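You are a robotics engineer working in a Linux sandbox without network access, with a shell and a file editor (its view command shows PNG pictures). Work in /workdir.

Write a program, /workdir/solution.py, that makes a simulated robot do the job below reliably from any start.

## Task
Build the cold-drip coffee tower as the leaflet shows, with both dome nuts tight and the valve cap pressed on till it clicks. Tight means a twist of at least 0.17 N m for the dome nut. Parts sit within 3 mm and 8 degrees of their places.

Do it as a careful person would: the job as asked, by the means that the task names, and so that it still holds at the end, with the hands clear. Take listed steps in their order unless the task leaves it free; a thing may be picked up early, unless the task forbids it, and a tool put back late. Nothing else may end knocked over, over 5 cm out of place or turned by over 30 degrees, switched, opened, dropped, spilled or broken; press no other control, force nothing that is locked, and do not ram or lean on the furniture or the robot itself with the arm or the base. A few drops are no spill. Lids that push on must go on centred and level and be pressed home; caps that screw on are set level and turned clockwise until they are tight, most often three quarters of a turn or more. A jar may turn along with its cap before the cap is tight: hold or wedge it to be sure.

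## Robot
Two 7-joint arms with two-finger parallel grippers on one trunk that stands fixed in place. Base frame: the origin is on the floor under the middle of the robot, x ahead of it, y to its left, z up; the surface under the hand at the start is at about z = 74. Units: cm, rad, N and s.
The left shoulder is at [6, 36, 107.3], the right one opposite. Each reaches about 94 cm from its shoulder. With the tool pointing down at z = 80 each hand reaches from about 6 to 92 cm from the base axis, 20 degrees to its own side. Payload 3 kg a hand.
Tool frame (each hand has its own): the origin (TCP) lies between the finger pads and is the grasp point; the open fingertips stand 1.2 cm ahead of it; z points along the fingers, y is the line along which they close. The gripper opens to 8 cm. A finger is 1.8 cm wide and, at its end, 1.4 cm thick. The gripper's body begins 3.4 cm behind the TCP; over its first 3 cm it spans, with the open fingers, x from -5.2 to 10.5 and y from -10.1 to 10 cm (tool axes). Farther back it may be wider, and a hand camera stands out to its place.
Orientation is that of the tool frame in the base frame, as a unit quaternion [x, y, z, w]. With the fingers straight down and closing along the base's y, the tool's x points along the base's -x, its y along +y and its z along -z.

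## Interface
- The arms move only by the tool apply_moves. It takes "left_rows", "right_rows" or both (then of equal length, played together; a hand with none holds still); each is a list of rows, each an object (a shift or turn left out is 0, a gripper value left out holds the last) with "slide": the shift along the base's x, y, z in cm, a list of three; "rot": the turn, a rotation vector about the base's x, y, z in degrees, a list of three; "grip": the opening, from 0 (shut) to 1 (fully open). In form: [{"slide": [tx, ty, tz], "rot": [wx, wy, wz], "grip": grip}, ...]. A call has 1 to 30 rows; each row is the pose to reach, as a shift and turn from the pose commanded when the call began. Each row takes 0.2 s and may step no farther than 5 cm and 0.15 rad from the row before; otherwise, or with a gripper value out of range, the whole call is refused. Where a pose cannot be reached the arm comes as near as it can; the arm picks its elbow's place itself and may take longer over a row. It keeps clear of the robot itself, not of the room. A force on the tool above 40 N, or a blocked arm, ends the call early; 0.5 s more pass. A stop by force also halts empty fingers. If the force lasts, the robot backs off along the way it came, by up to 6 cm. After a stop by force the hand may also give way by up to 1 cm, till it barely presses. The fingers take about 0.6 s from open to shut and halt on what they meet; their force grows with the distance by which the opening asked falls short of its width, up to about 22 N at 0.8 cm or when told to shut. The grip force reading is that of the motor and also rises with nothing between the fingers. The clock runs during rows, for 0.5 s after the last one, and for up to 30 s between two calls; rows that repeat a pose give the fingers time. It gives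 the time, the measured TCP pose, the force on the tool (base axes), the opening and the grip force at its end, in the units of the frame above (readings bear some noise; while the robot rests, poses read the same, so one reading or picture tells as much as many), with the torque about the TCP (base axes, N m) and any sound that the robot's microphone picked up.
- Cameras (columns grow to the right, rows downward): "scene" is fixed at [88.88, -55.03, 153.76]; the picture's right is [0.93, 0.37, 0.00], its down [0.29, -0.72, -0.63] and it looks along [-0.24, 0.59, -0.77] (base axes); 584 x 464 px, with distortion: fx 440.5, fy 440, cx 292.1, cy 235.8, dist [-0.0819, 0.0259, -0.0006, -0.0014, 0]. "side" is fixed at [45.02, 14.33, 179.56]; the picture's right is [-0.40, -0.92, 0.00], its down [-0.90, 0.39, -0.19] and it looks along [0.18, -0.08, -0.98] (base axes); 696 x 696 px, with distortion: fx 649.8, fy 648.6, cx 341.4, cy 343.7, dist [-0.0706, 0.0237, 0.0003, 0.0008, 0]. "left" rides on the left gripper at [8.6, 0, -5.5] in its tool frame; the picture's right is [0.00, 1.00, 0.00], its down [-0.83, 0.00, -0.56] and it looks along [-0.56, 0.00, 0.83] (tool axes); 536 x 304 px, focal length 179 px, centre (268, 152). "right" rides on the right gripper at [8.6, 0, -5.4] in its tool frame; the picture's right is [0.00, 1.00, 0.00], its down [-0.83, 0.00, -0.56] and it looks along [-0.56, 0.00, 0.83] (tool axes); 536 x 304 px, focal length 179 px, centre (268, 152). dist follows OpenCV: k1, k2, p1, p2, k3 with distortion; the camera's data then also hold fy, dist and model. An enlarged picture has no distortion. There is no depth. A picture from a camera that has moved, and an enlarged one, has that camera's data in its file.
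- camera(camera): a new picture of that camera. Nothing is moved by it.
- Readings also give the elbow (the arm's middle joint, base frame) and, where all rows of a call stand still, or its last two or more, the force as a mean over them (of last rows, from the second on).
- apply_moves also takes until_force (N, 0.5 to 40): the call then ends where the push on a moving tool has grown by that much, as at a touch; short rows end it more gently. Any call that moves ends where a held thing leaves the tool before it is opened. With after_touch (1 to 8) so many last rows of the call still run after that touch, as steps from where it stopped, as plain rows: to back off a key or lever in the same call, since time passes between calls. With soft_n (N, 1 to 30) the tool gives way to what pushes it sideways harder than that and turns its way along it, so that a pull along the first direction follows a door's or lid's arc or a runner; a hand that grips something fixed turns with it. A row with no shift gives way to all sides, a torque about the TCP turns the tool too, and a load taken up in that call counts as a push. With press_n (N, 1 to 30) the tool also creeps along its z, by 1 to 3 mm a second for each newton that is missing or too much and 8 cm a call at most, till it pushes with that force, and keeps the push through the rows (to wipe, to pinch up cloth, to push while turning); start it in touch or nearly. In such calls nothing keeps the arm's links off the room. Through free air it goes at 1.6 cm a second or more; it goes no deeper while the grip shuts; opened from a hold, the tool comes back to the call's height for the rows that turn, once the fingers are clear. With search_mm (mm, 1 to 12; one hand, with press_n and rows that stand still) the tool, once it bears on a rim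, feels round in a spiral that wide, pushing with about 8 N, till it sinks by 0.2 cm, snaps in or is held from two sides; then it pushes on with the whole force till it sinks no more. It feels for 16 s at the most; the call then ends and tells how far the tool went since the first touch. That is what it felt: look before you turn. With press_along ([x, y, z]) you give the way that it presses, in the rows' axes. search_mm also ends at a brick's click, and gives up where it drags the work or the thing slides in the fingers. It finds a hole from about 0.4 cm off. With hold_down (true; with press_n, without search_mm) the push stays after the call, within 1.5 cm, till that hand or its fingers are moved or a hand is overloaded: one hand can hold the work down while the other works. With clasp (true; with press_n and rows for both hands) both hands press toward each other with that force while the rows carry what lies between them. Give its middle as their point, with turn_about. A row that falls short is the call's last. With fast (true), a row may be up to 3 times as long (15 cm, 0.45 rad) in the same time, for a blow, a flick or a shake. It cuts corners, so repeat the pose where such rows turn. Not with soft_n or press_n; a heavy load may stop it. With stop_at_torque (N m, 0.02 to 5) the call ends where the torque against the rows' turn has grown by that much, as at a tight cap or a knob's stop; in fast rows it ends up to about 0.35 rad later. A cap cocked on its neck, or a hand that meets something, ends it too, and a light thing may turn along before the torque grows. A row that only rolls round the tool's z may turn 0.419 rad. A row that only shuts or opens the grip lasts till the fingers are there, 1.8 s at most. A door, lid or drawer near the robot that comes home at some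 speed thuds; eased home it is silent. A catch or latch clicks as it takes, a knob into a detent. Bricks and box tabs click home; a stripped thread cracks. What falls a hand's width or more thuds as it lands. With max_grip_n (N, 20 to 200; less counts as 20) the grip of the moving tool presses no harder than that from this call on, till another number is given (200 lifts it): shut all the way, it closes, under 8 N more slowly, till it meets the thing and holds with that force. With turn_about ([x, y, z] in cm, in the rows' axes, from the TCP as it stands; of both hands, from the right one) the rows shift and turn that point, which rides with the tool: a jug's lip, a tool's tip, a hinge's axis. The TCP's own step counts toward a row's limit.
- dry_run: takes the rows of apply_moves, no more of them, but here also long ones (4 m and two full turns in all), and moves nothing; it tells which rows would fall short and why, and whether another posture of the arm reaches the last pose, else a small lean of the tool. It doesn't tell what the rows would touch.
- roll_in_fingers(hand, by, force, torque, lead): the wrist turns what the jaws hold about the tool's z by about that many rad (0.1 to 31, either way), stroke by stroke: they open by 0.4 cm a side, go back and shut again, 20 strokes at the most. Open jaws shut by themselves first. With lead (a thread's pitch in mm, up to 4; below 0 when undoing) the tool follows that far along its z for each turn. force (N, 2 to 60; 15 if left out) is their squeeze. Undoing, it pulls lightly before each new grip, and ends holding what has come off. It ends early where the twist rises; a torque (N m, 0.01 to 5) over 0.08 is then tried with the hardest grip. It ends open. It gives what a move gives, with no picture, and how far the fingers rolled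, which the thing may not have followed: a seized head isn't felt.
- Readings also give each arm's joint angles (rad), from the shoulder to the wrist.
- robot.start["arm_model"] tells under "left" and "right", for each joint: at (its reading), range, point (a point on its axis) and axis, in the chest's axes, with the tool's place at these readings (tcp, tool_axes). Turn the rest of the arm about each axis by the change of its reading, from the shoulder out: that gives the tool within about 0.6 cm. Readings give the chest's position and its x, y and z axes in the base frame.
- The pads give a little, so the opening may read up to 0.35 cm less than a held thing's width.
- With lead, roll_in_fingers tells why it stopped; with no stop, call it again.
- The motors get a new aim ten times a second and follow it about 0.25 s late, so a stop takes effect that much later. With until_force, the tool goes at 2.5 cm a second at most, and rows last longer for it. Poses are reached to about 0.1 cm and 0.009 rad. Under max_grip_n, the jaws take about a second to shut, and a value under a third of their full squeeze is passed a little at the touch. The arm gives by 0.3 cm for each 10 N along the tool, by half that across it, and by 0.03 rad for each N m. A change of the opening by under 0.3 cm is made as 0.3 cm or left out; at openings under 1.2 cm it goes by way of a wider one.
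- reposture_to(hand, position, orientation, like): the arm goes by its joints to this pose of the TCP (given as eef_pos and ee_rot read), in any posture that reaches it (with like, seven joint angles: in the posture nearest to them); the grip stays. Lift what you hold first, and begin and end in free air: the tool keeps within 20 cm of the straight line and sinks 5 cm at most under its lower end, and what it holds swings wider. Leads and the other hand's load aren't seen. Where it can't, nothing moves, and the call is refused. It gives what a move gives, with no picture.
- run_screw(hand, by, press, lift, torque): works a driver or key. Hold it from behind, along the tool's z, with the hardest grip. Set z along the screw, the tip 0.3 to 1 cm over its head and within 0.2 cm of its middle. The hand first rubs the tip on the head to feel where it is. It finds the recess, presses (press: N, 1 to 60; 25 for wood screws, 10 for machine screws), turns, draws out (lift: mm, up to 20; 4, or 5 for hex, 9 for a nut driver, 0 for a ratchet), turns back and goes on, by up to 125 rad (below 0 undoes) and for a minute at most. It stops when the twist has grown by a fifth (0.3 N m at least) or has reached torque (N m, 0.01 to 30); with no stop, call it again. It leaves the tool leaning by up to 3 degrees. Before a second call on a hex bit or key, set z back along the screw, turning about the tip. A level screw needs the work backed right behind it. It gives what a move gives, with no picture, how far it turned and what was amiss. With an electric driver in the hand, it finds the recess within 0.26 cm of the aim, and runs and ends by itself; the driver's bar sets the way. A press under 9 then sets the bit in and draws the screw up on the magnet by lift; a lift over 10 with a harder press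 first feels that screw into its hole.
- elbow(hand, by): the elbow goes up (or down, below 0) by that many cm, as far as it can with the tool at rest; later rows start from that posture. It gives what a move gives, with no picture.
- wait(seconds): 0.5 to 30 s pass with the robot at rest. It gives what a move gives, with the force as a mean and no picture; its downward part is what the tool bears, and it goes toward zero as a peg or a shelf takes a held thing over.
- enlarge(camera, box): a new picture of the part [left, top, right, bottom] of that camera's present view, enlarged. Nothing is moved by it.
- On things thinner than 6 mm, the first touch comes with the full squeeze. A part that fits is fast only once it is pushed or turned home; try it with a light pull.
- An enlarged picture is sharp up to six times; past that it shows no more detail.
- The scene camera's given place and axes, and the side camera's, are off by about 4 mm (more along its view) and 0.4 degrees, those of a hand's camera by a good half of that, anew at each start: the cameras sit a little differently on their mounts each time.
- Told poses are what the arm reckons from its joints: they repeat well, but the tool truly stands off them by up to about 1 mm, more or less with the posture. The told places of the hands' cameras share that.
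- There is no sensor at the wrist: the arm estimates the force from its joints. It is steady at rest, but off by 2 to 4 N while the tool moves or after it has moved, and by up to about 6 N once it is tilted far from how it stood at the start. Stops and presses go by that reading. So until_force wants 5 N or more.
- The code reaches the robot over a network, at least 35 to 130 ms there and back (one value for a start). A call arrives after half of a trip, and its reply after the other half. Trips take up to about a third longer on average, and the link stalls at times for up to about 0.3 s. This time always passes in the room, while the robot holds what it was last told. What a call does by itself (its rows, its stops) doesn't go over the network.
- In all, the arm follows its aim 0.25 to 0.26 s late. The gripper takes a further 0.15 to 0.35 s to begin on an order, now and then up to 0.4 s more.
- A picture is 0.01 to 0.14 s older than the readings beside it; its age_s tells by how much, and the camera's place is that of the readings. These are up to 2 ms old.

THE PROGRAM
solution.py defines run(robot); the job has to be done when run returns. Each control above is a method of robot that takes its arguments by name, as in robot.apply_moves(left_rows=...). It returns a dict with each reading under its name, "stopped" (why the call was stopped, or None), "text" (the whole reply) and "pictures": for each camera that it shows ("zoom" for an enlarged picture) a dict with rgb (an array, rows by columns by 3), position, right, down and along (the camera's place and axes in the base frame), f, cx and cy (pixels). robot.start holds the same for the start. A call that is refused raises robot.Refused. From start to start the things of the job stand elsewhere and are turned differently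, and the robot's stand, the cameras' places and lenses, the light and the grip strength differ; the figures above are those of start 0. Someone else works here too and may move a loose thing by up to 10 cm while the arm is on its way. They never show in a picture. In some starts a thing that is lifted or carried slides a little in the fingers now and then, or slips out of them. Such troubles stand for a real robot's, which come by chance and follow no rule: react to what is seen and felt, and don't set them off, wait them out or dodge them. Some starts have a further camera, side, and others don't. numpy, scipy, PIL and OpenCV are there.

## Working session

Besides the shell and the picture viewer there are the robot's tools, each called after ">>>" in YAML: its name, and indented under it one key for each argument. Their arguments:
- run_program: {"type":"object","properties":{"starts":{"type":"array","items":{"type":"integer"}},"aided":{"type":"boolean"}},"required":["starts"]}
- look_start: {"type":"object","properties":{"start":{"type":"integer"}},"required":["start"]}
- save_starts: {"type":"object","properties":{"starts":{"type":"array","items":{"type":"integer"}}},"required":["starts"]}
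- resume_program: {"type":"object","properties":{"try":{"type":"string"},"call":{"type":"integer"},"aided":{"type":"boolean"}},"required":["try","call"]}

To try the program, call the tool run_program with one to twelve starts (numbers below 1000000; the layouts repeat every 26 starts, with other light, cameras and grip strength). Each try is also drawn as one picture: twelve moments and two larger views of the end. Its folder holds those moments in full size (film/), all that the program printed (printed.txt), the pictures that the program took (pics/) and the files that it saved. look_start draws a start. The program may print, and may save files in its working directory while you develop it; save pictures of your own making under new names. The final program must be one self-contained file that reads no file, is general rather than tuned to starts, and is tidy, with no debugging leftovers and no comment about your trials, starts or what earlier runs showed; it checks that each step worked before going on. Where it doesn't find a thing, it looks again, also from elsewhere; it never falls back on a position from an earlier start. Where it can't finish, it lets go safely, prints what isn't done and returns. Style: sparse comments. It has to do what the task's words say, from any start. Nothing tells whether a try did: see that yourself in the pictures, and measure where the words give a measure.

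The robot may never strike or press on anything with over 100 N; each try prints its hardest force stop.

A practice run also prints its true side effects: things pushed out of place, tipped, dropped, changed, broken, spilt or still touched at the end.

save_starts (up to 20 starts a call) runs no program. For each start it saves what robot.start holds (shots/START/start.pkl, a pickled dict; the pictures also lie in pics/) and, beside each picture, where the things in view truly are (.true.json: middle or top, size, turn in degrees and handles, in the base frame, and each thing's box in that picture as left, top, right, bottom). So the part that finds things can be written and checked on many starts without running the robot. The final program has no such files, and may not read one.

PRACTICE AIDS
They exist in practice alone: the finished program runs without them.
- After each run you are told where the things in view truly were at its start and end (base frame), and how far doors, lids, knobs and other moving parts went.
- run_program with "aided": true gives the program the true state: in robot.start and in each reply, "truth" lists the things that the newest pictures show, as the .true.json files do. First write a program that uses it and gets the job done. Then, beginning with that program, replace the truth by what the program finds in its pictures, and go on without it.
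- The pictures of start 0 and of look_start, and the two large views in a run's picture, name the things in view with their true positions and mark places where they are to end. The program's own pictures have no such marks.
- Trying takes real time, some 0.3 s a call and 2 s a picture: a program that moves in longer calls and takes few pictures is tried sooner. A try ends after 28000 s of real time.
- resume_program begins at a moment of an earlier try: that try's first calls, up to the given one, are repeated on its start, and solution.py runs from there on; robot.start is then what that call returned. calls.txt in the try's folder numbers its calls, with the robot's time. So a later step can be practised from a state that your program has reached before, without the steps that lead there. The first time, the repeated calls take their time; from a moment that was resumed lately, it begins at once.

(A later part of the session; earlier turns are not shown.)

```bash
cd /workdir && cat dev/p1_geom.py dev/p2_parts.py dev/p3_view.py
```

```text
"""Builds the cold-drip coffee tower with two arms. Units: cm, degrees, N."""
from copy import copy
from dataclasses import dataclass, replace
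from functools import cache
from itertools import accumulate, product

import cv2
import numpy as np
from scipy.spatial.distance import cdist
from scipy.spatial.transform import Rotation

TABLE = 74.0
HANDS = ('left', 'right')
X, Y, Z = np.eye(3)
DOWN = np.diag([-1.0, 1.0, -1.0])
CAMERA_AT, CAMERA_AXIS = np.array([8.6, 0, -5.5]), np.array([-0.562, 0, 0.827])


class Trouble(Exception):
    """A step did not work out."""


class Lost(Trouble):
    """A thing is not where it was thought to be."""


# ---------------------------------------------------------------- geometry

def unit(v):
    return v / (np.linalg.norm(v, axis=-1, keepdims=True) + 1e-12)


def spin(axis, degrees):
    return Rotation.from_rotvec(np.multiply.outer(np.radians(degrees), axis)).as_matrix()


def pose(p=(0, 0, 0), R=np.eye(3)):
    T = np.zeros(np.broadcast_shapes(np.shape(p)[:-1], np.shape(R)[:-2]) + (4, 4))
    T[..., :3, :3], T[..., :3, 3], T[..., 3, 3] = R, p, 1
    return T


def inverse(T):
    R = np.swapaxes(T[..., :3, :3], -1, -2)
    return pose(-(R @ T[..., :3, 3:])[..., 0], R)


def carry(T, points):
    return np.asarray(points, float) @ np.swapaxes(T[..., :3, :3], -1, -2) + (
        T[..., None, :3, 3] if np.ndim(points) > 1 else T[..., :3, 3])


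def shifted(T, by):
    return pose(T[..., :3, 3] + by, T[..., :3, :3])


def lifted(T, z):
    return shifted(T, max(z - T[2, 3], 0) * Z)


def turned(T, R, about):
    return pose(R @ (T[:3, 3] - about) + about, R @ T[:3, :3])


def rotvec(R):
    return Rotation.from_matrix(R.reshape(-1, 3, 3)).as_rotvec().reshape(R.shape[:-1])


def difference(A, B):
    """Shift and rotation vector that lead from pose A to pose B."""
    return B[..., :3, 3] - A[..., :3, 3], rotvec(B[..., :3, :3] @ np.swapaxes(A[..., :3, :3], -1, -2))


def between(A, B, share):
    d, w = difference(A, B)
    return pose(A[:3, 3] + np.outer(share, d), Rotation.from_rotvec(np.outer(share, w)).as_matrix() @ A[:3, :3])


def angle(a, b):
    return np.degrees(np.arccos(np.clip(np.sum(unit(a) * unit(b), -1), -1, 1)))


def yaw_of(T):
    return np.degrees(np.arctan2(T[1, 0], T[0, 0]))


@dataclass(frozen=True)
class Solid:
    """Upright prism with half sides a, b and corner radius r. Its edges say what a picture
    shows of it: t(op), b(ottom), s(ides), or only its o(utline)."""
    a: float
    b: float
    r: float
    z0: float
    z1: float
    tone: str
    edges: str = 'tbs'
    x: float = 0.0
    y: float = 0.0
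    holes: tuple = ()

    @property
    def clear(self):
        return self.tone == 'glass' or self.tone in RINGS

    def rim(self, step):
        """Points round the prism, with their outward normals."""
        a, b, points, normals = self.a - self.r, self.b - self.r, [], []
        corners = np.array([[a, b], [-a, b], [-a, -b], [a, -b], [a, b]])
        for k in range(4):
            n = int(np.ceil(self.r * np.pi / 2 / min(step, 0.3 * self.r + 1e-6)))
            m = int(np.ceil(np.abs(corners[k + 1] - corners[k]).sum() / step))
            share = np.r_[np.zeros(n), (np.arange(m) + 0.5) / max(m, 1)]
            phi = np.pi / 2 * (k + np.r_[(np.arange(n) + 0.5) / max(n, 1), np.ones(m)])
            normals.append(np.c_[np.cos(phi), np.sin(phi)])
            points.append(corners[k] + np.outer(share, corners[k + 1] - corners[k]) + self.r * normals[-1])
        return np.vstack(points) + (self.x, self.y), np.vstack(normals)

    def distance(self, points):
        d = np.abs(points[..., :2] - (self.x, self.y)) - (self.a - self.r, self.b - self.r)
        side = np.hypot(*np.moveaxis(np.maximum(d, 0), -1, 0)) + np.minimum(d.max(-1), 0) - self.r
        end = np.maximum(self.z0 - points[..., 2], points[..., 2] - self.z1)
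        return np.hypot(np.maximum(side, 0), np.maximum(end, 0)) + np.minimum(np.maximum(side, end), 0)

    def span(self, eye, rays, grow):
        """Where the rays from the eye enter and leave the prism."""
        sides = 20 if self.r else 4
        phi = np.arange(sides) * 2 * np.pi / sides
        normals = np.vstack([np.c_[np.cos(phi), np.sin(phi), 0 * phi], Z, -Z])
        reach = np.abs(normals[:-2, :2]) @ (self.a - self.r, self.b - self.r) + 0.988 * self.r
        room = np.r_[reach, self.z1, -self.z0] + grow - normals @ (eye - (self.x, self.y, 0))
        rate = rays @ normals.T
        t = room / np.where(np.abs(rate) < 1e-9, 1e-9, rate)
        return np.where(rate <= -1e-9, t, 0).max(1), np.where(rate > -1e-9, t, np.inf).min(1)

    def blocks(self, eye, rays, grow, end=1.0):
        enter, leave = self.span(eye, rays, grow)
        leave = np.minimum(leave, end)
        hit = enter < leave
        for hole in self.holes:
            first, last = hole.span(eye, rays, 0.05)
            hit &= (first > enter) | (last < leave)
        return hit


def block(a, b, z0, z1, tone, edges='tbs', r=0.0, **more):
    return Solid(a, b, r, z0, z1, tone, edges, **more)


def disc(r, z0, z1, tone, edges='tbs', **more):
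    return Solid(r, r, r, z0, z1, tone, edges, **more)


# ---------------------------------------------------------------- the kit

POST_X = 6.8
NOZZLE = (disc(0.35, 0, 0.8, 'brass', 'o'), disc(1.35, 1.15, 2.6, 'brass', 'bs'))
SHAPES = {
    'base': (block(9.5, 5, 0.08, 2.8, 'white', holes=(disc(3.05, 2.3, 2.8, '', 't'),)),
             block(0.5, 0.5, 2.8, 4.2, 'brass', x=POST_X), block(0.5, 0.5, 2.8, 4.2, 'brass', x=-POST_X)),
    'flask': (disc(2.9, 0.1, 5.6, 'glass', 'bs'), disc(2.92, 4.4, 4.9, 'green', 'tb'),
              disc(2.35, 5.6, 7.8, 'glass', 't')),
    'funnel': (disc(1.95, 0, 0.2, 'white', '', holes=(disc(0.45, 0, 0.2, '', 't'),)),
               disc(2.6, 0.85, 1.62, 'white', 'o', holes=(disc(2.3, 0.85, 1.62, '', ''),))),
    'lower post': (block(1, 1, 0.08, 11.0, 'dark'), block(0.5, 0.5, 11.0, 13.7, 'dark', 'ts')),
    'shelf': (block(8.5, 2.8, 0, 1.2, 'dark', r=0.9, holes=(
        disc(1.46, 0, 1.2, ''), block(0.62, 0.62, 0, 1.2, '', x=POST_X), block(0.62, 0.62, 0, 1.2, '', x=-POST_X))),),
    'glass': NOZZLE + (disc(2.6, 2.6, 8.4, 'glass'), disc(2.62, 6.95, 7.4, 'red', 'tb')),
    'filter': (disc(2.2, 0, 0.6, 'grain', 'o'), disc(0.3, 0.6, 3.1, 'white', ''), disc(0.68, 3.1, 4.42, 'black', 'o')),
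    'sieve': (disc(2.2, 0, 0.6, 'white', ''), disc(2.75, 0.6, 1.46, 'white', holes=(disc(2.45, 0.8, 1.46, '', 't'),))),
    'upper post': (block(1, 1, 0.08, 10.0, 'dark'), block(0.5, 0.5, 10.0, 11.0, 'dark', 'ts'),
                   disc(0.25, 11.0, 12.2, 'brass', 'ts')),
    'nut': (disc(1.22, 0.04, 1.33, 'brass', 'o'), disc(0.9, 1.33, 1.55, 'brass', 'o'), disc(0.4, 1.55, 1.8, 'brass', '')),
    'tank': NOZZLE + (disc(2.9, 2.6, 9.6, 'glass'), disc(2.92, 8.0, 8.5, 'blue', 'tb')),
    'needle': (disc(0.4, 0.6, 5.8, 'brass', 's'), disc(0.6, 5.9, 10.5, 'brass', 'o'),
               disc(0.45, 10.5, 10.8, 'brass', 't'), disc(0.15, 0, 0.6, 'brass', '')),
    'lid': (disc(2.52, 0, 0.7, 'dark', 'o', holes=(disc(0.68, 0, 0.7, '', ''),)),
            disc(2.9, 0.7, 1.6, 'dark', holes=(disc(0.68, 0.7, 1.6, '', 't'),))),
    'cap': (disc(1.2, 0, 1.8, 'black'),),
    'holder': (block(8.5, 3.5, 0, 3.5, 'oak', holes=(disc(1.45, 0, 3.5, '', 't', x=4.6),
                                                     disc(1.45, 0, 3.5, '', 't', x=-4.6))),),
    'rest': (block(0.5, 7.85, 0, 1.4, 'oak', x=4.1), block(0.5, 7.85, 0, 1.4, 'oak', x=-4.1),
             block(3.6, 0.8, 0, 0.6, 'oak')),
    'rack': (block(11.3, 3.2, 0, 1.0, 'oak'), block(2.1, 3.2, 1.0, 3.5, 'oak', x=9.2)),
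    'leaflet': (block(14.85, 21, 0, 0.1, 'white', 't'), block(9, 19, -12, -0.2, '', '')),
}
RACKED = (('lower post', -9.2, 1.0), ('lower post', -4.6, 1.0), ('upper post', 0.0, 1.0),
          ('upper post', 4.6, 1.0), ('needle', 9.3, 0.4))
SHAPES['full rack'] = SHAPES['rack'] + tuple(replace(s, x=x, z0=max(s.z0 + z, 1.0), z1=s.z1 + z + 0.1)
                                             for kind, x, z in RACKED for s in SHAPES[kind])
ROUND = ('flask', 'funnel', 'glass', 'filter', 'sieve', 'nut', 'tank', 'needle', 'lid', 'cap')
VESSELS = ('glass', 'tank')
RINGS = ('green', 'blue', 'red')


@dataclass(frozen=True)
class Grip:
    """How a part is held, how far it goes into its seat, and how far above that it is let go."""
    width: float
    heights: tuple
    depth: float
    gap: float = 1.6
    offsets: tuple = (0,)
    drop: float = 0.0
    stand: float = 0.0


GRIPS = {
    'flask': Grip(5.8, (5.0, 5.6, 3.5), 1.2), 'funnel': Grip(5.2, (1.6, 1.9), 0.8),
    'lower post': Grip(2.0, (10.6, 8.0), 1.5, 1.0), 'shelf': Grip(5.6, (1.45, 1.7, 2.0), 2.7, 0.9, (0, 3, -3, 6, -6)),
    'glass': Grip(5.2, (6.8, 7.6, 3.8), 2.6), 'filter': Grip(1.36, (4.7, 5.0), 3.4, 0.9, drop=2.1),
    'sieve': Grip(5.5, (1.55, 1.85), 0.6), 'upper post': Grip(2.0, (9.5, 7.0), 1.5, 1.0),
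    'nut': Grip(2.5, (1.62, 1.78), 1.0, 1.2, stand=0.65), 'tank': Grip(5.8, (8.0, 8.8, 3.8), 2.6),
    'needle': Grip(1.2, (10.2, 8.5), 8.4, 1.2), 'lid': Grip(5.8, (1.95, 2.15), 3.1),
    'cap': Grip(2.4, (1.45, 1.75), 1.0, stand=0.6),
}
# The leaflet's steps: each part with its place over the base, along it and above the table.
STEPS = (('flask', 0, 2.3), ('funnel', 0, 9.3), ('lower post', 1, 2.8), ('lower post', -1, 2.8),
         ('shelf', 0, 13.8), ('glass', 0, 12.4), ('filter', 0, 15.45), ('sieve', 0, 20.2),
         ('upper post', 1, 15.0), ('upper post', -1, 15.0), ('shelf', 0, 25.0), ('nut', 1, 26.2),
         ('nut', -1, 26.2), ('tank', 0, 23.6), ('needle', 0, 24.8), ('lid', 0, 32.5), ('cap', 0, 34.6))
# What each step's part is set on, counted from the base as 0.
PARENTS = ((0,), (1,), (0,), (0,), (3, 4), (5,), (6,), (6,), (5,), (5,), (9, 10), (9,), (10,), (11,), (14,),
           (15, 14), (15,))


class Body:
    def __init__(self, kind, T=None, solids=None):
        self.kind, self.T = kind, T
        self.solids = solids or SHAPES[kind]
        self.height = max(s.z1 for s in self.solids)
        self.width = max(np.hypot(abs(s.x) + s.a - s.r, abs(s.y) + s.b - s.r) + s.r for s in self.solids)
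        self.radius = np.hypot(self.width, self.height / 2)

    def at(self, T):
        return Body(self.kind, T, self.solids)

    @property
    def centre(self):
        return self.T[:3, 3] + self.T[:3, 2] * self.height / 2

    @property
    def fair_share(self):
        """The least share of its edges that pictures bear out where the body truly is."""
        return 0.3 if any(s.tone in ('glass', 'grain') for s in self.solids) else 0.42

    def distance(self, points):
        local = (points - self.T[:3, 3]) @ self.T[:3, :3]
        return np.min([solid.distance(local) for solid in self.solids], 0)

    def skin(self):
        return np.vstack([carry(self.T, np.insert(s.rim(1.5)[0][::2 if s.r == s.a else 1], 2, z, 1))
                          for s in self.solids for z in np.linspace(s.z0, s.z1, 2 + int((s.z1 - s.z0) / 2.5))])

    def hull(self, solid, step=2.0, grow=0.0):
        xy, normal = solid.rim(step)
        if not solid.r:
            xy, normal = np.array(list(product((1, -1), (1, -1)))), 0
            xy = xy * (solid.a + grow, solid.b + grow) + (solid.x, solid.y)
        return carry(self.T, [[*p, z] for p in xy + grow * normal for z in (solid.z0, solid.z1)])

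    def hides(self, eye, points, grow=-0.04, end=1.0, glass=False):
        hit, middle = np.zeros(len(points), bool), self.centre - eye
        near = np.square(unit(points - eye) @ middle) > middle @ middle - (self.radius + 0.5) ** 2
        if near.any():
            back = inverse(self.T)
            for solid in self.solids:
                if glass or not solid.clear:
                    hit[near] |= solid.blocks(carry(back, eye), (points[near] - eye) @ self.T[:3, :3], grow, end)
        return hit

    def edges(self, eye, step):
        """The edges seen from the eye: points, outward directions, tones, and which lie on the outline."""
        local, found = carry(inverse(self.T), eye), []

        def add(s, points, along, middle):
            out = unit(np.cross(along, points - local))
            out *= np.sign(np.sum(out * (points - middle), 1, keepdims=True) + 1e-9)
            found.append((points, out, np.full(len(points), s.tone, 'U5'), np.full(len(points), s.edges == 'o')))

        for s in self.solids + tuple(hole for s in self.solids for hole in s.holes):
            middle, (xy, normal) = np.array([s.x, s.y, (s.z0 + s.z1) / 2]), s.rim(step)
            for letter, z in (('t', s.z1), ('b', s.z0)):
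                if letter in s.edges or s.edges == 'o':
                    add(s, np.c_[xy, np.full(len(xy), z)], np.c_[-normal[:, 1], normal[:, 0], 0 * xy[:, 0]], middle)
            if ('s' in s.edges or s.edges == 'o') and s.r in (0, s.a):
                feet = np.array(list(product((s.a, -s.a), (s.b, -s.b))))
                if s.r:
                    to = local[:2] - middle[:2]
                    phi = np.arctan2(to[1], to[0]) + np.array([1, -1]) * np.arccos(s.r / max(s.r, np.hypot(*to)))
                    feet = s.r * np.c_[np.cos(phi), np.sin(phi)]
                seen = (s.z1 - s.z0) * max(np.sin(np.radians(angle(local - middle, Z))), 0.2)
                zs = np.linspace(s.z0, s.z1, 2 * int(np.ceil(seen / step)) + 1)[1::2]
                add(s, np.array([[x + s.x, y + s.y, z] for x, y in feet for z in zs]), Z, middle)
        points, out, tone, smooth = (np.concatenate(part) for part in zip(*found))
        points, out = carry(self.T, points), out @ self.T[:3, :3].T
        outline = ~self.hides(eye, points + 0.05 * out, 0, np.inf, glass=True)
        keep = (outline | ~smooth) & ~self.hides(eye, points)
        return points[keep], out[keep], tone[keep], outline[keep]


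# ---------------------------------------------------------------- pictures

def sample(image, uv):
    flat = np.ascontiguousarray(uv, np.float32).reshape(-1, 2)
    rows = np.vstack([flat, np.zeros((1024 - len(flat) % 1024, 2), np.float32)]).reshape(-1, 1024, 2)
    values = cv2.remap(image, rows, None, cv2.INTER_LINEAR)
    return values.reshape((-1,) + image.shape[2:])[:len(flat)].reshape(uv.shape[:-1] + image.shape[2:])


def blur(image, sigma):
    return cv2.GaussianBlur(image, (0, 0), sigma)


def mosaic(wide, tiles):
    """Joins enlarged pictures, each brought to the exposure of the wide one."""
    (h, w), k = tiles[0]['rgb'].shape[:2], wide['f'] / tiles[0]['f']
    cx, cy = (max(tile[c] for tile in tiles) for c in ('cx', 'cy'))
    corners = [(round(cx - tile['cx']), round(cy - tile['cy'])) for tile in tiles]
    rgb = np.zeros((max(v for _, v in corners) + h, max(u for u, _ in corners) + w, 3), np.float32)
    for tile, (u, v) in zip(tiles, corners):
        to_wide = np.array([[k, 0, wide['cx'] - k * tile['cx']], [0, k, wide['cy'] - k * tile['cy']]])
        same = cv2.warpAffine(wide['rgb'], to_wide, (w, h), flags=cv2.WARP_INVERSE_MAP | cv2.INTER_LINEAR)
        rgb[v:v + h, u:u + w] = tile['rgb'] * np.median((same + 1.0) / (tile['rgb'] + 1.0), (0, 1))
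    return dict(tiles[0], rgb=rgb, cx=cx, cy=cy)


# Mean and spread of each material's colour, against that of the wooden table.
TONES = {
    'table': ((-0.08, 0.01, 0.0), (0.22, 0.07, 0.09)),
    'white': ((0.1, -0.3, 0.55), (0.45, 0.15, 0.18)),
    'grain': ((-0.15, -0.19, 0.38), (0.25, 0.09, 0.12)),
    'glass': ((-0.22, -0.2, 0.38), (0.2, 0.12, 0.2)),
    'black': ((-0.9, -0.28, 0.58), (0.35, 0.15, 0.25)),
    'dark': ((-0.95, 0.2, 0.15), (0.4, 0.18, 0.3)),
    'oak': ((-0.45, 0.2, 0.0), (0.3, 0.1, 0.13)),
    'brass': ((-0.4, 0.26, -0.85), (0.4, 0.2, 0.35)),
    'green': ((-0.65, -0.42, 0.2), (0.3, 0.14, 0.17)),
    'blue': ((-0.6, -0.62, 1.1), (0.3, 0.22, 0.3)),
    'red': ((-0.75, 0.45, 0.1), (0.35, 0.25, 0.35)),
}
WOOD = np.array([0.56, -0.83], np.float32)
LEVELS = np.float32(4096)


def likeness(image, mean, spread):
    return np.exp(np.square(image - np.float32(mean)) @ (-0.5 / np.square(np.float32(spread))))


class View:
    """A picture as log brightness and two log colour ratios, with its camera."""

    def __init__(self, picture, mount=np.eye(4), screens=()):
        red, green, blue = np.moveaxis(np.log(picture['rgb'].astype(np.float32) + 16), 2, 0)
        self.image = np.int16(LEVELS * np.dstack([green, 2 * (red - green), 2 * (blue - green)]))
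        self.told = pose(picture['position'], np.array([picture[k] for k in ('right', 'down', 'along')]).T)
        self.T = self.told @ mount
        self.f, self.centre = picture['f'], np.array([picture['cx'], picture['cy']]) - 0.5
        self.size = np.array(self.image.shape[1::-1])
        self.screens, self.slack, self.cache = screens, np.zeros((0, 6)), {}

    @property
    def eye(self):
        return self.T[:3, 3]

    def project(self, points):
        local = (points - self.eye) @ self.T[:3, :3]
        return self.centre + self.f * local[..., :2] / np.maximum(local[..., 2:], 1e-3)

    def shows(self, uv, margin=3):
        return np.all((uv > margin) & (uv < self.size - 1 - margin), -1)

    def scale(self, point):
        return self.f / max((point - self.eye) @ self.T[:3, 2], 1e-3)

    def on_plane(self, uv, z):
        rays = np.insert((uv - self.centre) / self.f, 2, 1, -1) @ self.T[:3, :3].T
        return self.eye + rays * (z - self.eye[2]) / np.minimum(rays[..., 2:], -1e-3)

    def smooth(self, sigma):
        if sigma not in self.cache:
            self.cache[sigma] = blur(self.image, sigma)
        return self.cache[sigma]

    def tone(self, name):
        """How much each pixel looks like that material rather than like the table, from 0 to 255."""
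        if name not in self.cache:
            small = cv2.resize(self.image, None, fx=1 / 8, fy=1 / 8, interpolation=cv2.INTER_AREA) / LEVELS
            weight = likeness(small[..., 1:], WOOD, (0.12, 0.12))[..., None] + 1e-6
            table = overall = np.sum(small * weight, (0, 1)) / weight.sum()
            for _ in range(4):
                weight = likeness(small - table, (0.1, 0, 0), (0.3, 0.09, 0.12))[..., None]
                table = (blur(small * weight, self.f / 70) + 0.03 * overall) / (
                    blur(weight, self.f / 70)[..., None] + 0.03)
            even = blur(self.image, 1.4) / LEVELS - cv2.resize(table, tuple(self.size))
            rival = likeness(even, *TONES['table']) + 0.06
            for tone, colour in TONES.items():
                like = likeness(even, *colour)
                self.cache[tone] = np.uint8(255 * like / (like + rival))
        return self.cache[name]

    def cover(self, bodies):
        """For each pixel, the height of the topmost of these bodies there."""
        heights = np.zeros(self.size[::-1], np.float32)
        hulls = [(body.hull(s, grow=0.1), body) for body in list(bodies) + list(self.screens) for s in body.solids]
        for points, body in sorted(hulls, key=lambda pair: pair[0][:, 2].max()):
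            if ((points - self.eye) @ self.T[:3, 2]).min() > 1:
                outline = cv2.convexHull(np.round(self.project(points)).astype(np.int32))
                cv2.fillConvexPoly(heights, outline, 0.0 if body.kind == 'leaflet' else points[:, 2].max())
        return heights

    def edges(self, body, others, step):
        """The body's edges that this picture shows, with their pixels and normals in the picture."""
        points, out, tone, outline = body.edges(self.eye, step)
        uv = self.project(points)
        keep = self.shows(uv)
        for other, grow in [(o, -0.04) for o in others] + [(o, 0.15) for o in self.screens]:
            keep &= ~other.hides(self.eye, points, grow)
        along = np.cross(out, unit(points - self.eye))
        tangent = unit(self.project(points + 0.01 * along) - uv)
        normal = tangent[:, ::-1] * (1, -1)
        normal *= np.sign(np.sum(normal * (self.project(points + 0.01 * out) - uv), 1, keepdims=True))
        return points[keep], uv[keep], normal[keep], tone[keep], outline[keep]

    def slopes(self, uv, normal, reach, sigma):
        """Strength of the colour change along each normal, pixel by pixel."""
        steps = np.arange(-reach - 1, reach + 2)
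        line = uv[:, None] + steps[:, None] * normal[:, None]
        side = 1.5 * normal[:, None, ::-1] * (1, -1)
        values = sum(sample(self.smooth(sigma), np.clip(line + k * side, 0, self.size - 1)) / (3 * LEVELS)
                     for k in (-1, 0, 1))
        return np.linalg.norm(values[:, 2:] - values[:, :-2], axis=2) * sigma


def nearest_edges(slopes, guess, width):
    """Per line: where the most telling edge near the guess lies, and how far to trust it."""
    reach = slopes.shape[1] // 2
    steps = np.arange(1 - reach, reach)
    left, middle, right = slopes[:, :-2], slopes[:, 1:-1], slopes[:, 2:]
    strength = middle ** 2 / (middle ** 2 + 0.09 ** 2) * ((middle >= left) & (middle > right))
    where = steps + 0.5 * (left - right) / np.minimum(left - 2 * middle + right, -1e-6)
    trust = strength * np.exp(-0.5 * ((where - guess[:, None]) / width[:, None]) ** 2)
    best = np.arange(len(slopes)), np.argmax(trust * (1 + middle), 1)
    return where[best], trust[best]


def pixel_rates(view, points, normal, motions):
    """How far edge points move along their normals for each motion (turn, shift about the origin)."""
    moved = points[None] + 1e-3 * (np.cross(motions[:, None, :3], points[None]) + motions[:, None, 3:])
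    return 1e3 * np.sum((view.project(moved) - view.project(points)) * normal, 2).T


def motions_at(point, turns=(), shifts=()):
    """Small motions, each one standard deviation long: turns in degrees about the point, and shifts."""
    return np.array([np.r_[np.radians(w), np.cross(point, np.radians(w))] for w in turns]
                    + [np.r_[0, 0, 0, d] for d in shifts])


def moved_by(T, motion):
    steps = 8
    step = pose(motion[3:] / steps + np.cross(motion[:3], motion[3:]) / (2 * steps ** 2),
                Rotation.from_rotvec(motion[:3] / steps).as_matrix())
    return np.linalg.matrix_power(step, steps) @ T


def solve_edges(rates, slopes, scale, start, reach):
    """Robust fit of the motions to the edges; the motions count in standard deviations."""
    step = np.zeros(rates.shape[1])
    for width in np.geomspace(reach, 0.035, 7):
        width = np.maximum(width * scale, 0.8)
        where, trust = nearest_edges(slopes, rates @ step, width)
        weight = trust / np.maximum(0.12 * scale, 1.5 * width) ** 2
        normal = rates.T @ (rates * weight[:, None]) + np.eye(len(step))
        step = np.linalg.solve(normal, rates.T @ (weight * where) - start)
    return step, trust


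def fit(body, views, others, motions, reach=0.25):
    """Moves the body till its edges lie on those in the pictures. Gives the share of them that does."""
    views = [copy(view) for view in views]
    slack = np.vstack([np.zeros((0, 6))] + [view.slack for view in views])
    total, share = np.zeros(len(motions) + len(slack)), 0.0
    for reach in (reach, min(reach, 0.12)):
        rows = []
        for view in views:
            scale = view.scale(body.centre)
            points, uv, normal, _, _ = view.edges(body, others, 0.2)
            if len(points):
                rates = pixel_rates(view, points, normal, np.vstack([motions, slack * view.slack.any()]))
                rows.append((rates, view.slopes(uv, normal, 30, 1.4 if scale > 25 else 0.9), np.full(len(uv), scale)))
        if not rows:
            return 0.0
        step, trust = solve_edges(*(np.concatenate(part) for part in zip(*rows)), total, reach)
        total, share = total + step, trust.mean()
        body.T = moved_by(body.T, step[:len(motions)] @ motions)
        for view in views:
            view.T = moved_by(view.T, -step[len(motions):] @ slack * view.slack.any())
    return share


def best_fit(body, guesses, views, others, motions, reach):
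    """Fits the body from where it is thought to be and from other poses, which have to do better."""
    tries = [body.at(T) for T in [body.T] + guesses]
    shares = np.array([fit(seen, views, others, motions, reach) for seen in tries])
    best = np.argmax(shares - 0.06 * (np.arange(len(tries)) > 0))
    body.T = tries[best].T
    return shares[best]


def calibrate(base, views, others):
    """Finds how a camera sits on its mount from views of the base."""
    mount, total = np.eye(4), np.zeros(9)
    own = motions_at(np.zeros(3), 0.1 * np.eye(3), 0.08 * np.eye(3))
    motions = motions_at(base.centre, [Z], [0.6 * X, 0.6 * Y])
    for reach in (0.5, 0.25, 0.1):
        rows = []
        for view in views:
            view.T, scale = view.told @ mount, view.scale(base.centre)
            points, uv, normal, _, _ = view.edges(base, others, 0.3)
            turns, shifts = own[:, :3] @ view.T[:3, :3].T, own[:, 3:] @ view.T[:3, :3].T
            both = np.vstack([motions, -np.c_[turns, shifts + np.cross(view.eye, turns)]])
            rows.append((pixel_rates(view, points, normal, both), view.slopes(uv, normal, 30, 0.9),
                         np.full(len(points), scale)))
        step, trust = solve_edges(*(np.concatenate(part) for part in zip(*rows)), total, reach)
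        total += step
        base.T, mount = moved_by(base.T, step[:3] @ motions), mount @ moved_by(np.eye(4), step[3:] @ own)
    return mount, trust.mean()
```

```bash
cd /workdir && cat dev/p4_find.py
```

```text
# ---------------------------------------------------------------- finding things

CELL = 0.4
WORKTOP = (34, 106, -56, 58)
# The ways in which things are first looked for: roll, pitch and height over the table.
UPRIGHT = ((0, 0, 0),)
VESSEL_RESTS = ((0, 0, 0.4), (0, 55, 0), (0, 90, 0))
USUAL_RESTS = {'glass': VESSEL_RESTS, 'tank': VESSEL_RESTS, 'leaflet': ((0, -60, 0),),
               'shelf': ((0, 0, 0), (0, 0, 1.4), (0, 8, 0), (20, 0, 0))}


class Stack:
    """What several views show on level planes over a part of the table: materials and edges."""
    MARGIN = 80

    def __init__(self, views, known, box):
        self.views, self.covers, self.cache = views, [view.cover(known) for view in views], {}
        self.corner = np.array([box[0], box[2]], float)
        self.shape = int((box[1] - box[0]) / CELL), int((box[3] - box[2]) / CELL)

    def level(self, view, image, z, outside=0):
        plane = view.T[:3, :3].T @ np.array([CELL * Y, CELL * X, np.r_[self.corner, z] - view.eye]).T
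        to_pixels = np.vstack([view.f * plane[:2] + np.outer(view.centre, plane[2]), plane[2]])
        return cv2.warpPerspective(image, to_pixels, self.shape[::-1], borderValue=outside,
                                   flags=cv2.WARP_INVERSE_MAP | cv2.INTER_LINEAR)

    def layer(self, tone, z):
        if (tone, z) not in self.cache:
            total, count = 0, np.zeros(self.shape, np.float32)
            for view, cover in zip(self.views, self.covers):
                seen = cv2.erode(np.uint8(self.level(view, cover, z, 999) < z - 0.1), None)
                if tone == 'edge':
                    down, across = np.gradient(self.level(view, view.smooth(2.0), z) / LEVELS, axis=(0, 1))
                    value = np.sum(np.square(down + 1j * across), 2)
                    value /= np.abs(value) + 0.07 ** 2
                else:
                    value = self.level(view, view.tone(tone), z) / np.float32(255)
                total, count = total + value * seen, count + seen
            self.cache[tone, z] = np.pad(total / np.maximum(count, 1.2), self.MARGIN)
        return self.cache[tone, z]

    def match(self, T, marks):
        """For every shift over the table, how well all that marks a thing shows."""
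        total = 0
        for tone, share, points, weights in marks:
            if tone == 'edge':
                weights = np.square(weights @ T[:2, :3].T @ (1, -1j)) / len(weights)
            score = 0
            for (x, y, z), weight in zip(carry(T, points).tolist(), weights.tolist()):
                i, j = self.MARGIN + round(x / CELL), self.MARGIN + round(y / CELL)
                score += weight * self.layer(tone, round(2 * z) / 2)[i:i + self.shape[0], j:j + self.shape[1]]
            total += share * np.sqrt(np.maximum(score.real, 0))
        return np.square(total / sum(mark[1] for mark in marks))


def marks_of(kind):
    """A thing's upper edges, and points just inside and outside it that should and should not have its colour."""
    marks = []
    for s in SHAPES[kind]:
        if s.tone and s.edges:
            share = np.sqrt((s.a + s.b) * max(s.z1 - s.z0, 2.0)).item()
            xy, normal = (part[::2 if s.r == s.a else 1] for part in s.rim(2.0))
            zs = np.arange(s.z1 - min(0.25, (s.z1 - s.z0) / 2), s.z0, -2.5)
            inset = 0.05 if s.tone in RINGS else min(0.45, 0.6 * s.a)
            points = np.array([[*p, z] for offset in (-inset, 0.8) for p in xy + offset * normal for z in zs])
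            marks.append((s.tone, share, points, np.repeat([2, -2], len(points) // 2) / len(points)))
            if s.a > 2 and not s.clear:
                xy, normal = np.hstack([rim.rim(2.0) for rim in (s,) + s.holes])
                marks.append(('edge', 2 * share, np.insert(xy, 2, s.z1, 1), np.insert(normal, 2, 0, 1)))
    total = sum(share for _, share, _, _ in marks)
    return [(tone, share / total, points, weights) for tone, share, points, weights in marks]


def marks_from_above(body):
    """The same for a thing in any pose, from the edges that it shows from above."""
    points, out, tones, outline = body.edges(body.centre + 99 * Z, 0.8)
    points, out, stride = carry(inverse(body.T), points), unit(out * (1, 1, 0)) @ body.T[:3, :3], len(points) // 40 + 1
    marks = [('edge', 1.0, points[::stride], out[::stride])]
    for tone in sorted(set(tones[outline]) - {''}):
        k = np.flatnonzero(outline & (tones == tone))[::stride]
        marks.append((tone, len(k) * stride / outline.sum(), np.vstack([points[k] + way * out[k] for way in (-0.4, 0.6)]),
                      np.repeat([1, -1], len(k)) / len(k)))
    return marks


def resting(kind, rest, yaw):
    """The thing at rest on the table, with its middle over the origin."""
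    roll, pitch, lift = rest
    body = Body(kind, pose(R=spin(Z, yaw) @ spin(Y, pitch) @ spin(X, roll)))
    lowest = min(body.hull(s)[:, 2].min() for s in body.solids if s.tone)
    return body.at(shifted(body.T, np.r_[-body.centre[:2], TABLE + lift - lowest]))


def fallen_rests(kind):
    """The ways in which a thing may lie after a fall: on the table, on other things or against them."""
    if kind == 'shelf':
        return list(product((0, 12, 25, 50, 90), (0, 8, -8, 17, -17), (0, 1.4, 2.8)))
    pitches = np.linspace(1, 179, 19 if Body(kind).height > 10 else 9)
    return list(product((0,), pitches, (0, 1.0, 2.0, 3.2)))


def candidates(kind, stack, fallen):
    found, long = [], Body(kind).height > 10
    for rest in fallen_rests(kind) if fallen else USUAL_RESTS.get(kind, UPRIGHT):
        if kind == 'leaflet':
            yaws = np.arange(-24, 25, 3)
        elif kind in ROUND:
            yaws = np.arange(0, 360, 8 if long else 15) if 5 < rest[1] < 175 else [0]
        else:
            yaws = np.arange(0, 360 if any(rest[:2]) or kind == 'full rack' else 180, 6)
        level = resting(kind, rest, 0)
        poses, marks = pose(R=spin(Z, yaws)) @ level.T, marks_of(kind)
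        if fallen and not level.solids[-1].clear:
            marks = marks_from_above(level) + marks * (long and rest[1] < 45)
        scores = np.array([stack.match(T, marks) for T in poses])
        best = scores.max(0)
        for i, j in np.argwhere((best == cv2.dilate(best, np.ones((9, 9)))) & (best > 0.06)):
            found.append((best[i, j], shifted(poses[scores[:, i, j].argmax()], [*stack.corner + CELL * np.array([i, j]), 0])))
    found.sort(key=lambda pair: -pair[0])
    chosen = []
    for score, T in found[:400]:
        near = [body for body in chosen if np.linalg.norm((body.centre - Body(kind, T).centre)[:2]) < 2.5]
        if score > 0.4 * found[0][0] and len(near) < 8 and len(chosen) < (40 if fallen else 7):
            chosen.append(Body(kind, T))
    return chosen


def freedom(body, rough=1.0):
    """The motions that a thing on the table may need, to come from a guess to its true pose."""
    along, square = body.T[:3, 2], body.kind not in ROUND
    tilt, level = angle(along, Z), unit(np.cross(along, Z) + 1e-6 * X)
    if body.kind == 'shelf':
        turns, rise = [5 * Z, 6 * body.T[:3, 0], 3 * body.T[:3, 1]], 0.6
    elif tilt < 0.01 or body.kind == 'leaflet':
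        turns, rise = [(1.5 if 'post' in body.kind else 4) * Z] * square, 0.4 * (body.kind in VESSELS)
    else:
        turns, rise = [4 * level, 8 * Z if 20 < tilt < 160 else 4 * np.cross(level, along)] + [8 * along] * square, 0.3
    return motions_at(body.centre, rough * np.array(turns), rough * np.array([0.5 * X, 0.5 * Y, rise * Z]))


def merit(body, views, others):
    """How well the pictures bear the body out, by its edges and its colours: about 1 where it truly is."""
    edges, colours, ring = [], [], [0.0]
    for view in views:
        scale = view.scale(body.centre)
        points, uv, normal, tones, outline = view.edges(body, others, 0.3)
        slopes = view.slopes(uv, normal, 8, 1.4 if scale > 25 else 0.9)
        edges += list(nearest_edges(slopes, np.zeros(len(uv)), np.full(len(uv), max(0.07 * scale, 1.0)))[1])
        for tone in set(tones) - {''}:
            if tone in RINGS:
                ring.append(np.mean(sample(view.tone(tone), (uv - 0.2 * scale * normal)[tones == tone])) / 255)
            else:
                inside, outside = (sample(view.tone(tone), uv + way * scale * normal) / 255 for way in (-0.3, 0.3))
                colours += list((inside - outside)[outline & (tones == tone)])
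    if not colours:
        return 0.0
    seen = min(1.0, len(edges) / len(body.edges(views[0].eye, 0.3)[0]))
    ringed = min(1.0, 0.3 + 3 * max(ring)) if any(s.tone in RINGS for s in body.solids) else 1.0
    return seen * ringed * (np.mean(edges) + 0.7 * np.mean(colours))


def refit(body, views, others, rough=1.0):
    """Fits a thing on the table to the nearest views that show it, and gives its merit."""
    near = sorted((view for view in views if view.shows(view.project(body.centre), -20 * body.radius)),
                  key=lambda view: np.linalg.norm(view.eye - body.centre))[:4]
    for reach in (0.5, 0.3):
        fit(body, near, others, freedom(body, rough), reach)
    return merit(body, [view for view in near if not view.slack.any()], others)


def is_borne(body, others):
    """Whether the table and the other things could keep the body as it lies."""
    points = body.skin()
    gaps = np.min([points[:, 2] - TABLE] + [0.7 * other.distance(points) for other in others], 0)
    feet = np.float32(points[gaps < 0.35, :2])
    return len(feet) > 0 and gaps.min() > -0.4 and cv2.pointPolygonTest(cv2.convexHull(feet), body.centre[:2], True) > -1.2


def judge(body, views, known):
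    """Fits a guess and gives its merit, less where it is unlikely to lie so."""
    worth = refit(body, views, known)
    if any(other.distance(body.centre) < 0.3 for other in known):
        return 0.0
    if body.kind in GRIPS:
        worth -= 0.2 * (not is_borne(body, known)) + 0.12 * (body.T[2, 2] < -0.7)
    return worth


def variants(body):
    """Poses that look much like this one."""
    along, level = body.T[:3, 2], unit(np.cross(body.T[:3, 2], Z) + 1e-6 * X)
    if body.kind == 'shelf':
        return [shifted(turned(body.T, spin(body.T[:3, 0], roll), body.centre), rise * Z)
                for roll in (0, 15, -15, 40, -40, 70, -70) for rise in (0, 1.2, -1.2)]
    if body.radius < 2:
        return [shifted(resting(body.kind, (0, pitch, 0), yaw).T, body.centre * (1, 1, 0) + lift * Z)
                for lift in (0, max(body.centre[2] - TABLE - 1.1, 0)) for pitch, yaw in product((90,), range(0, 360, 30))]
    slides = (0, 0.1, -0.1, 0.2, -0.2) + (0.5, -0.5) * (body.kind == 'needle')
    return [shifted(turned(body.T, spin(level, flip) @ spin(along, roll), body.centre), slide * body.height * along)
            for flip, slide, roll in product((0, 180) if along[2] < 0.7 else (0,), slides,
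                                             (0,) if body.kind in ROUND else (0, 30, -30))]


def search(kind, views, known, box=WORKTOP, fallen=False):
    """The likeliest pose of a thing that is none of the known ones, with its merit."""
    def ranked(bodies, found=()):
        return sorted([*found, *((judge(body, views, known), body) for body in bodies)], key=lambda pair: -pair[0])

    found = ranked(candidates(kind, Stack(views, known, box), fallen))
    for count in (3, 1) if fallen else (1,) * (kind in VESSELS):
        found = ranked([body.at(T) for _, body in found[:count] for T in variants(body)], found)
    return found


def clutter_map(views, known):
    """For each cell of the table, the distance to the nearest thing on it that is not known."""
    stack, inner = Stack(views, [], WORKTOP), slice(Stack.MARGIN, -Stack.MARGIN)
    cells = np.insert(stack.corner + CELL * np.moveaxis(np.indices(stack.shape), 0, -1), 2, TABLE + 0.5, -1)
    marked = (stack.layer('table', TABLE + 0.5) < 0.15) | (np.abs(stack.layer('edge', TABLE + 1.5)) > 0.55)
    marked = marked[inner, inner].copy()
    for body in known:
        if body.kind != 'shelf':
            marked &= body.distance(cells) > 1.5 + 0.25 * body.height
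    marked = cv2.morphologyEx(np.uint8(marked), cv2.MORPH_OPEN, np.ones((2, 2)))
    return CELL * cv2.distanceTransform(1 - marked, cv2.DIST_L2, 3)
```

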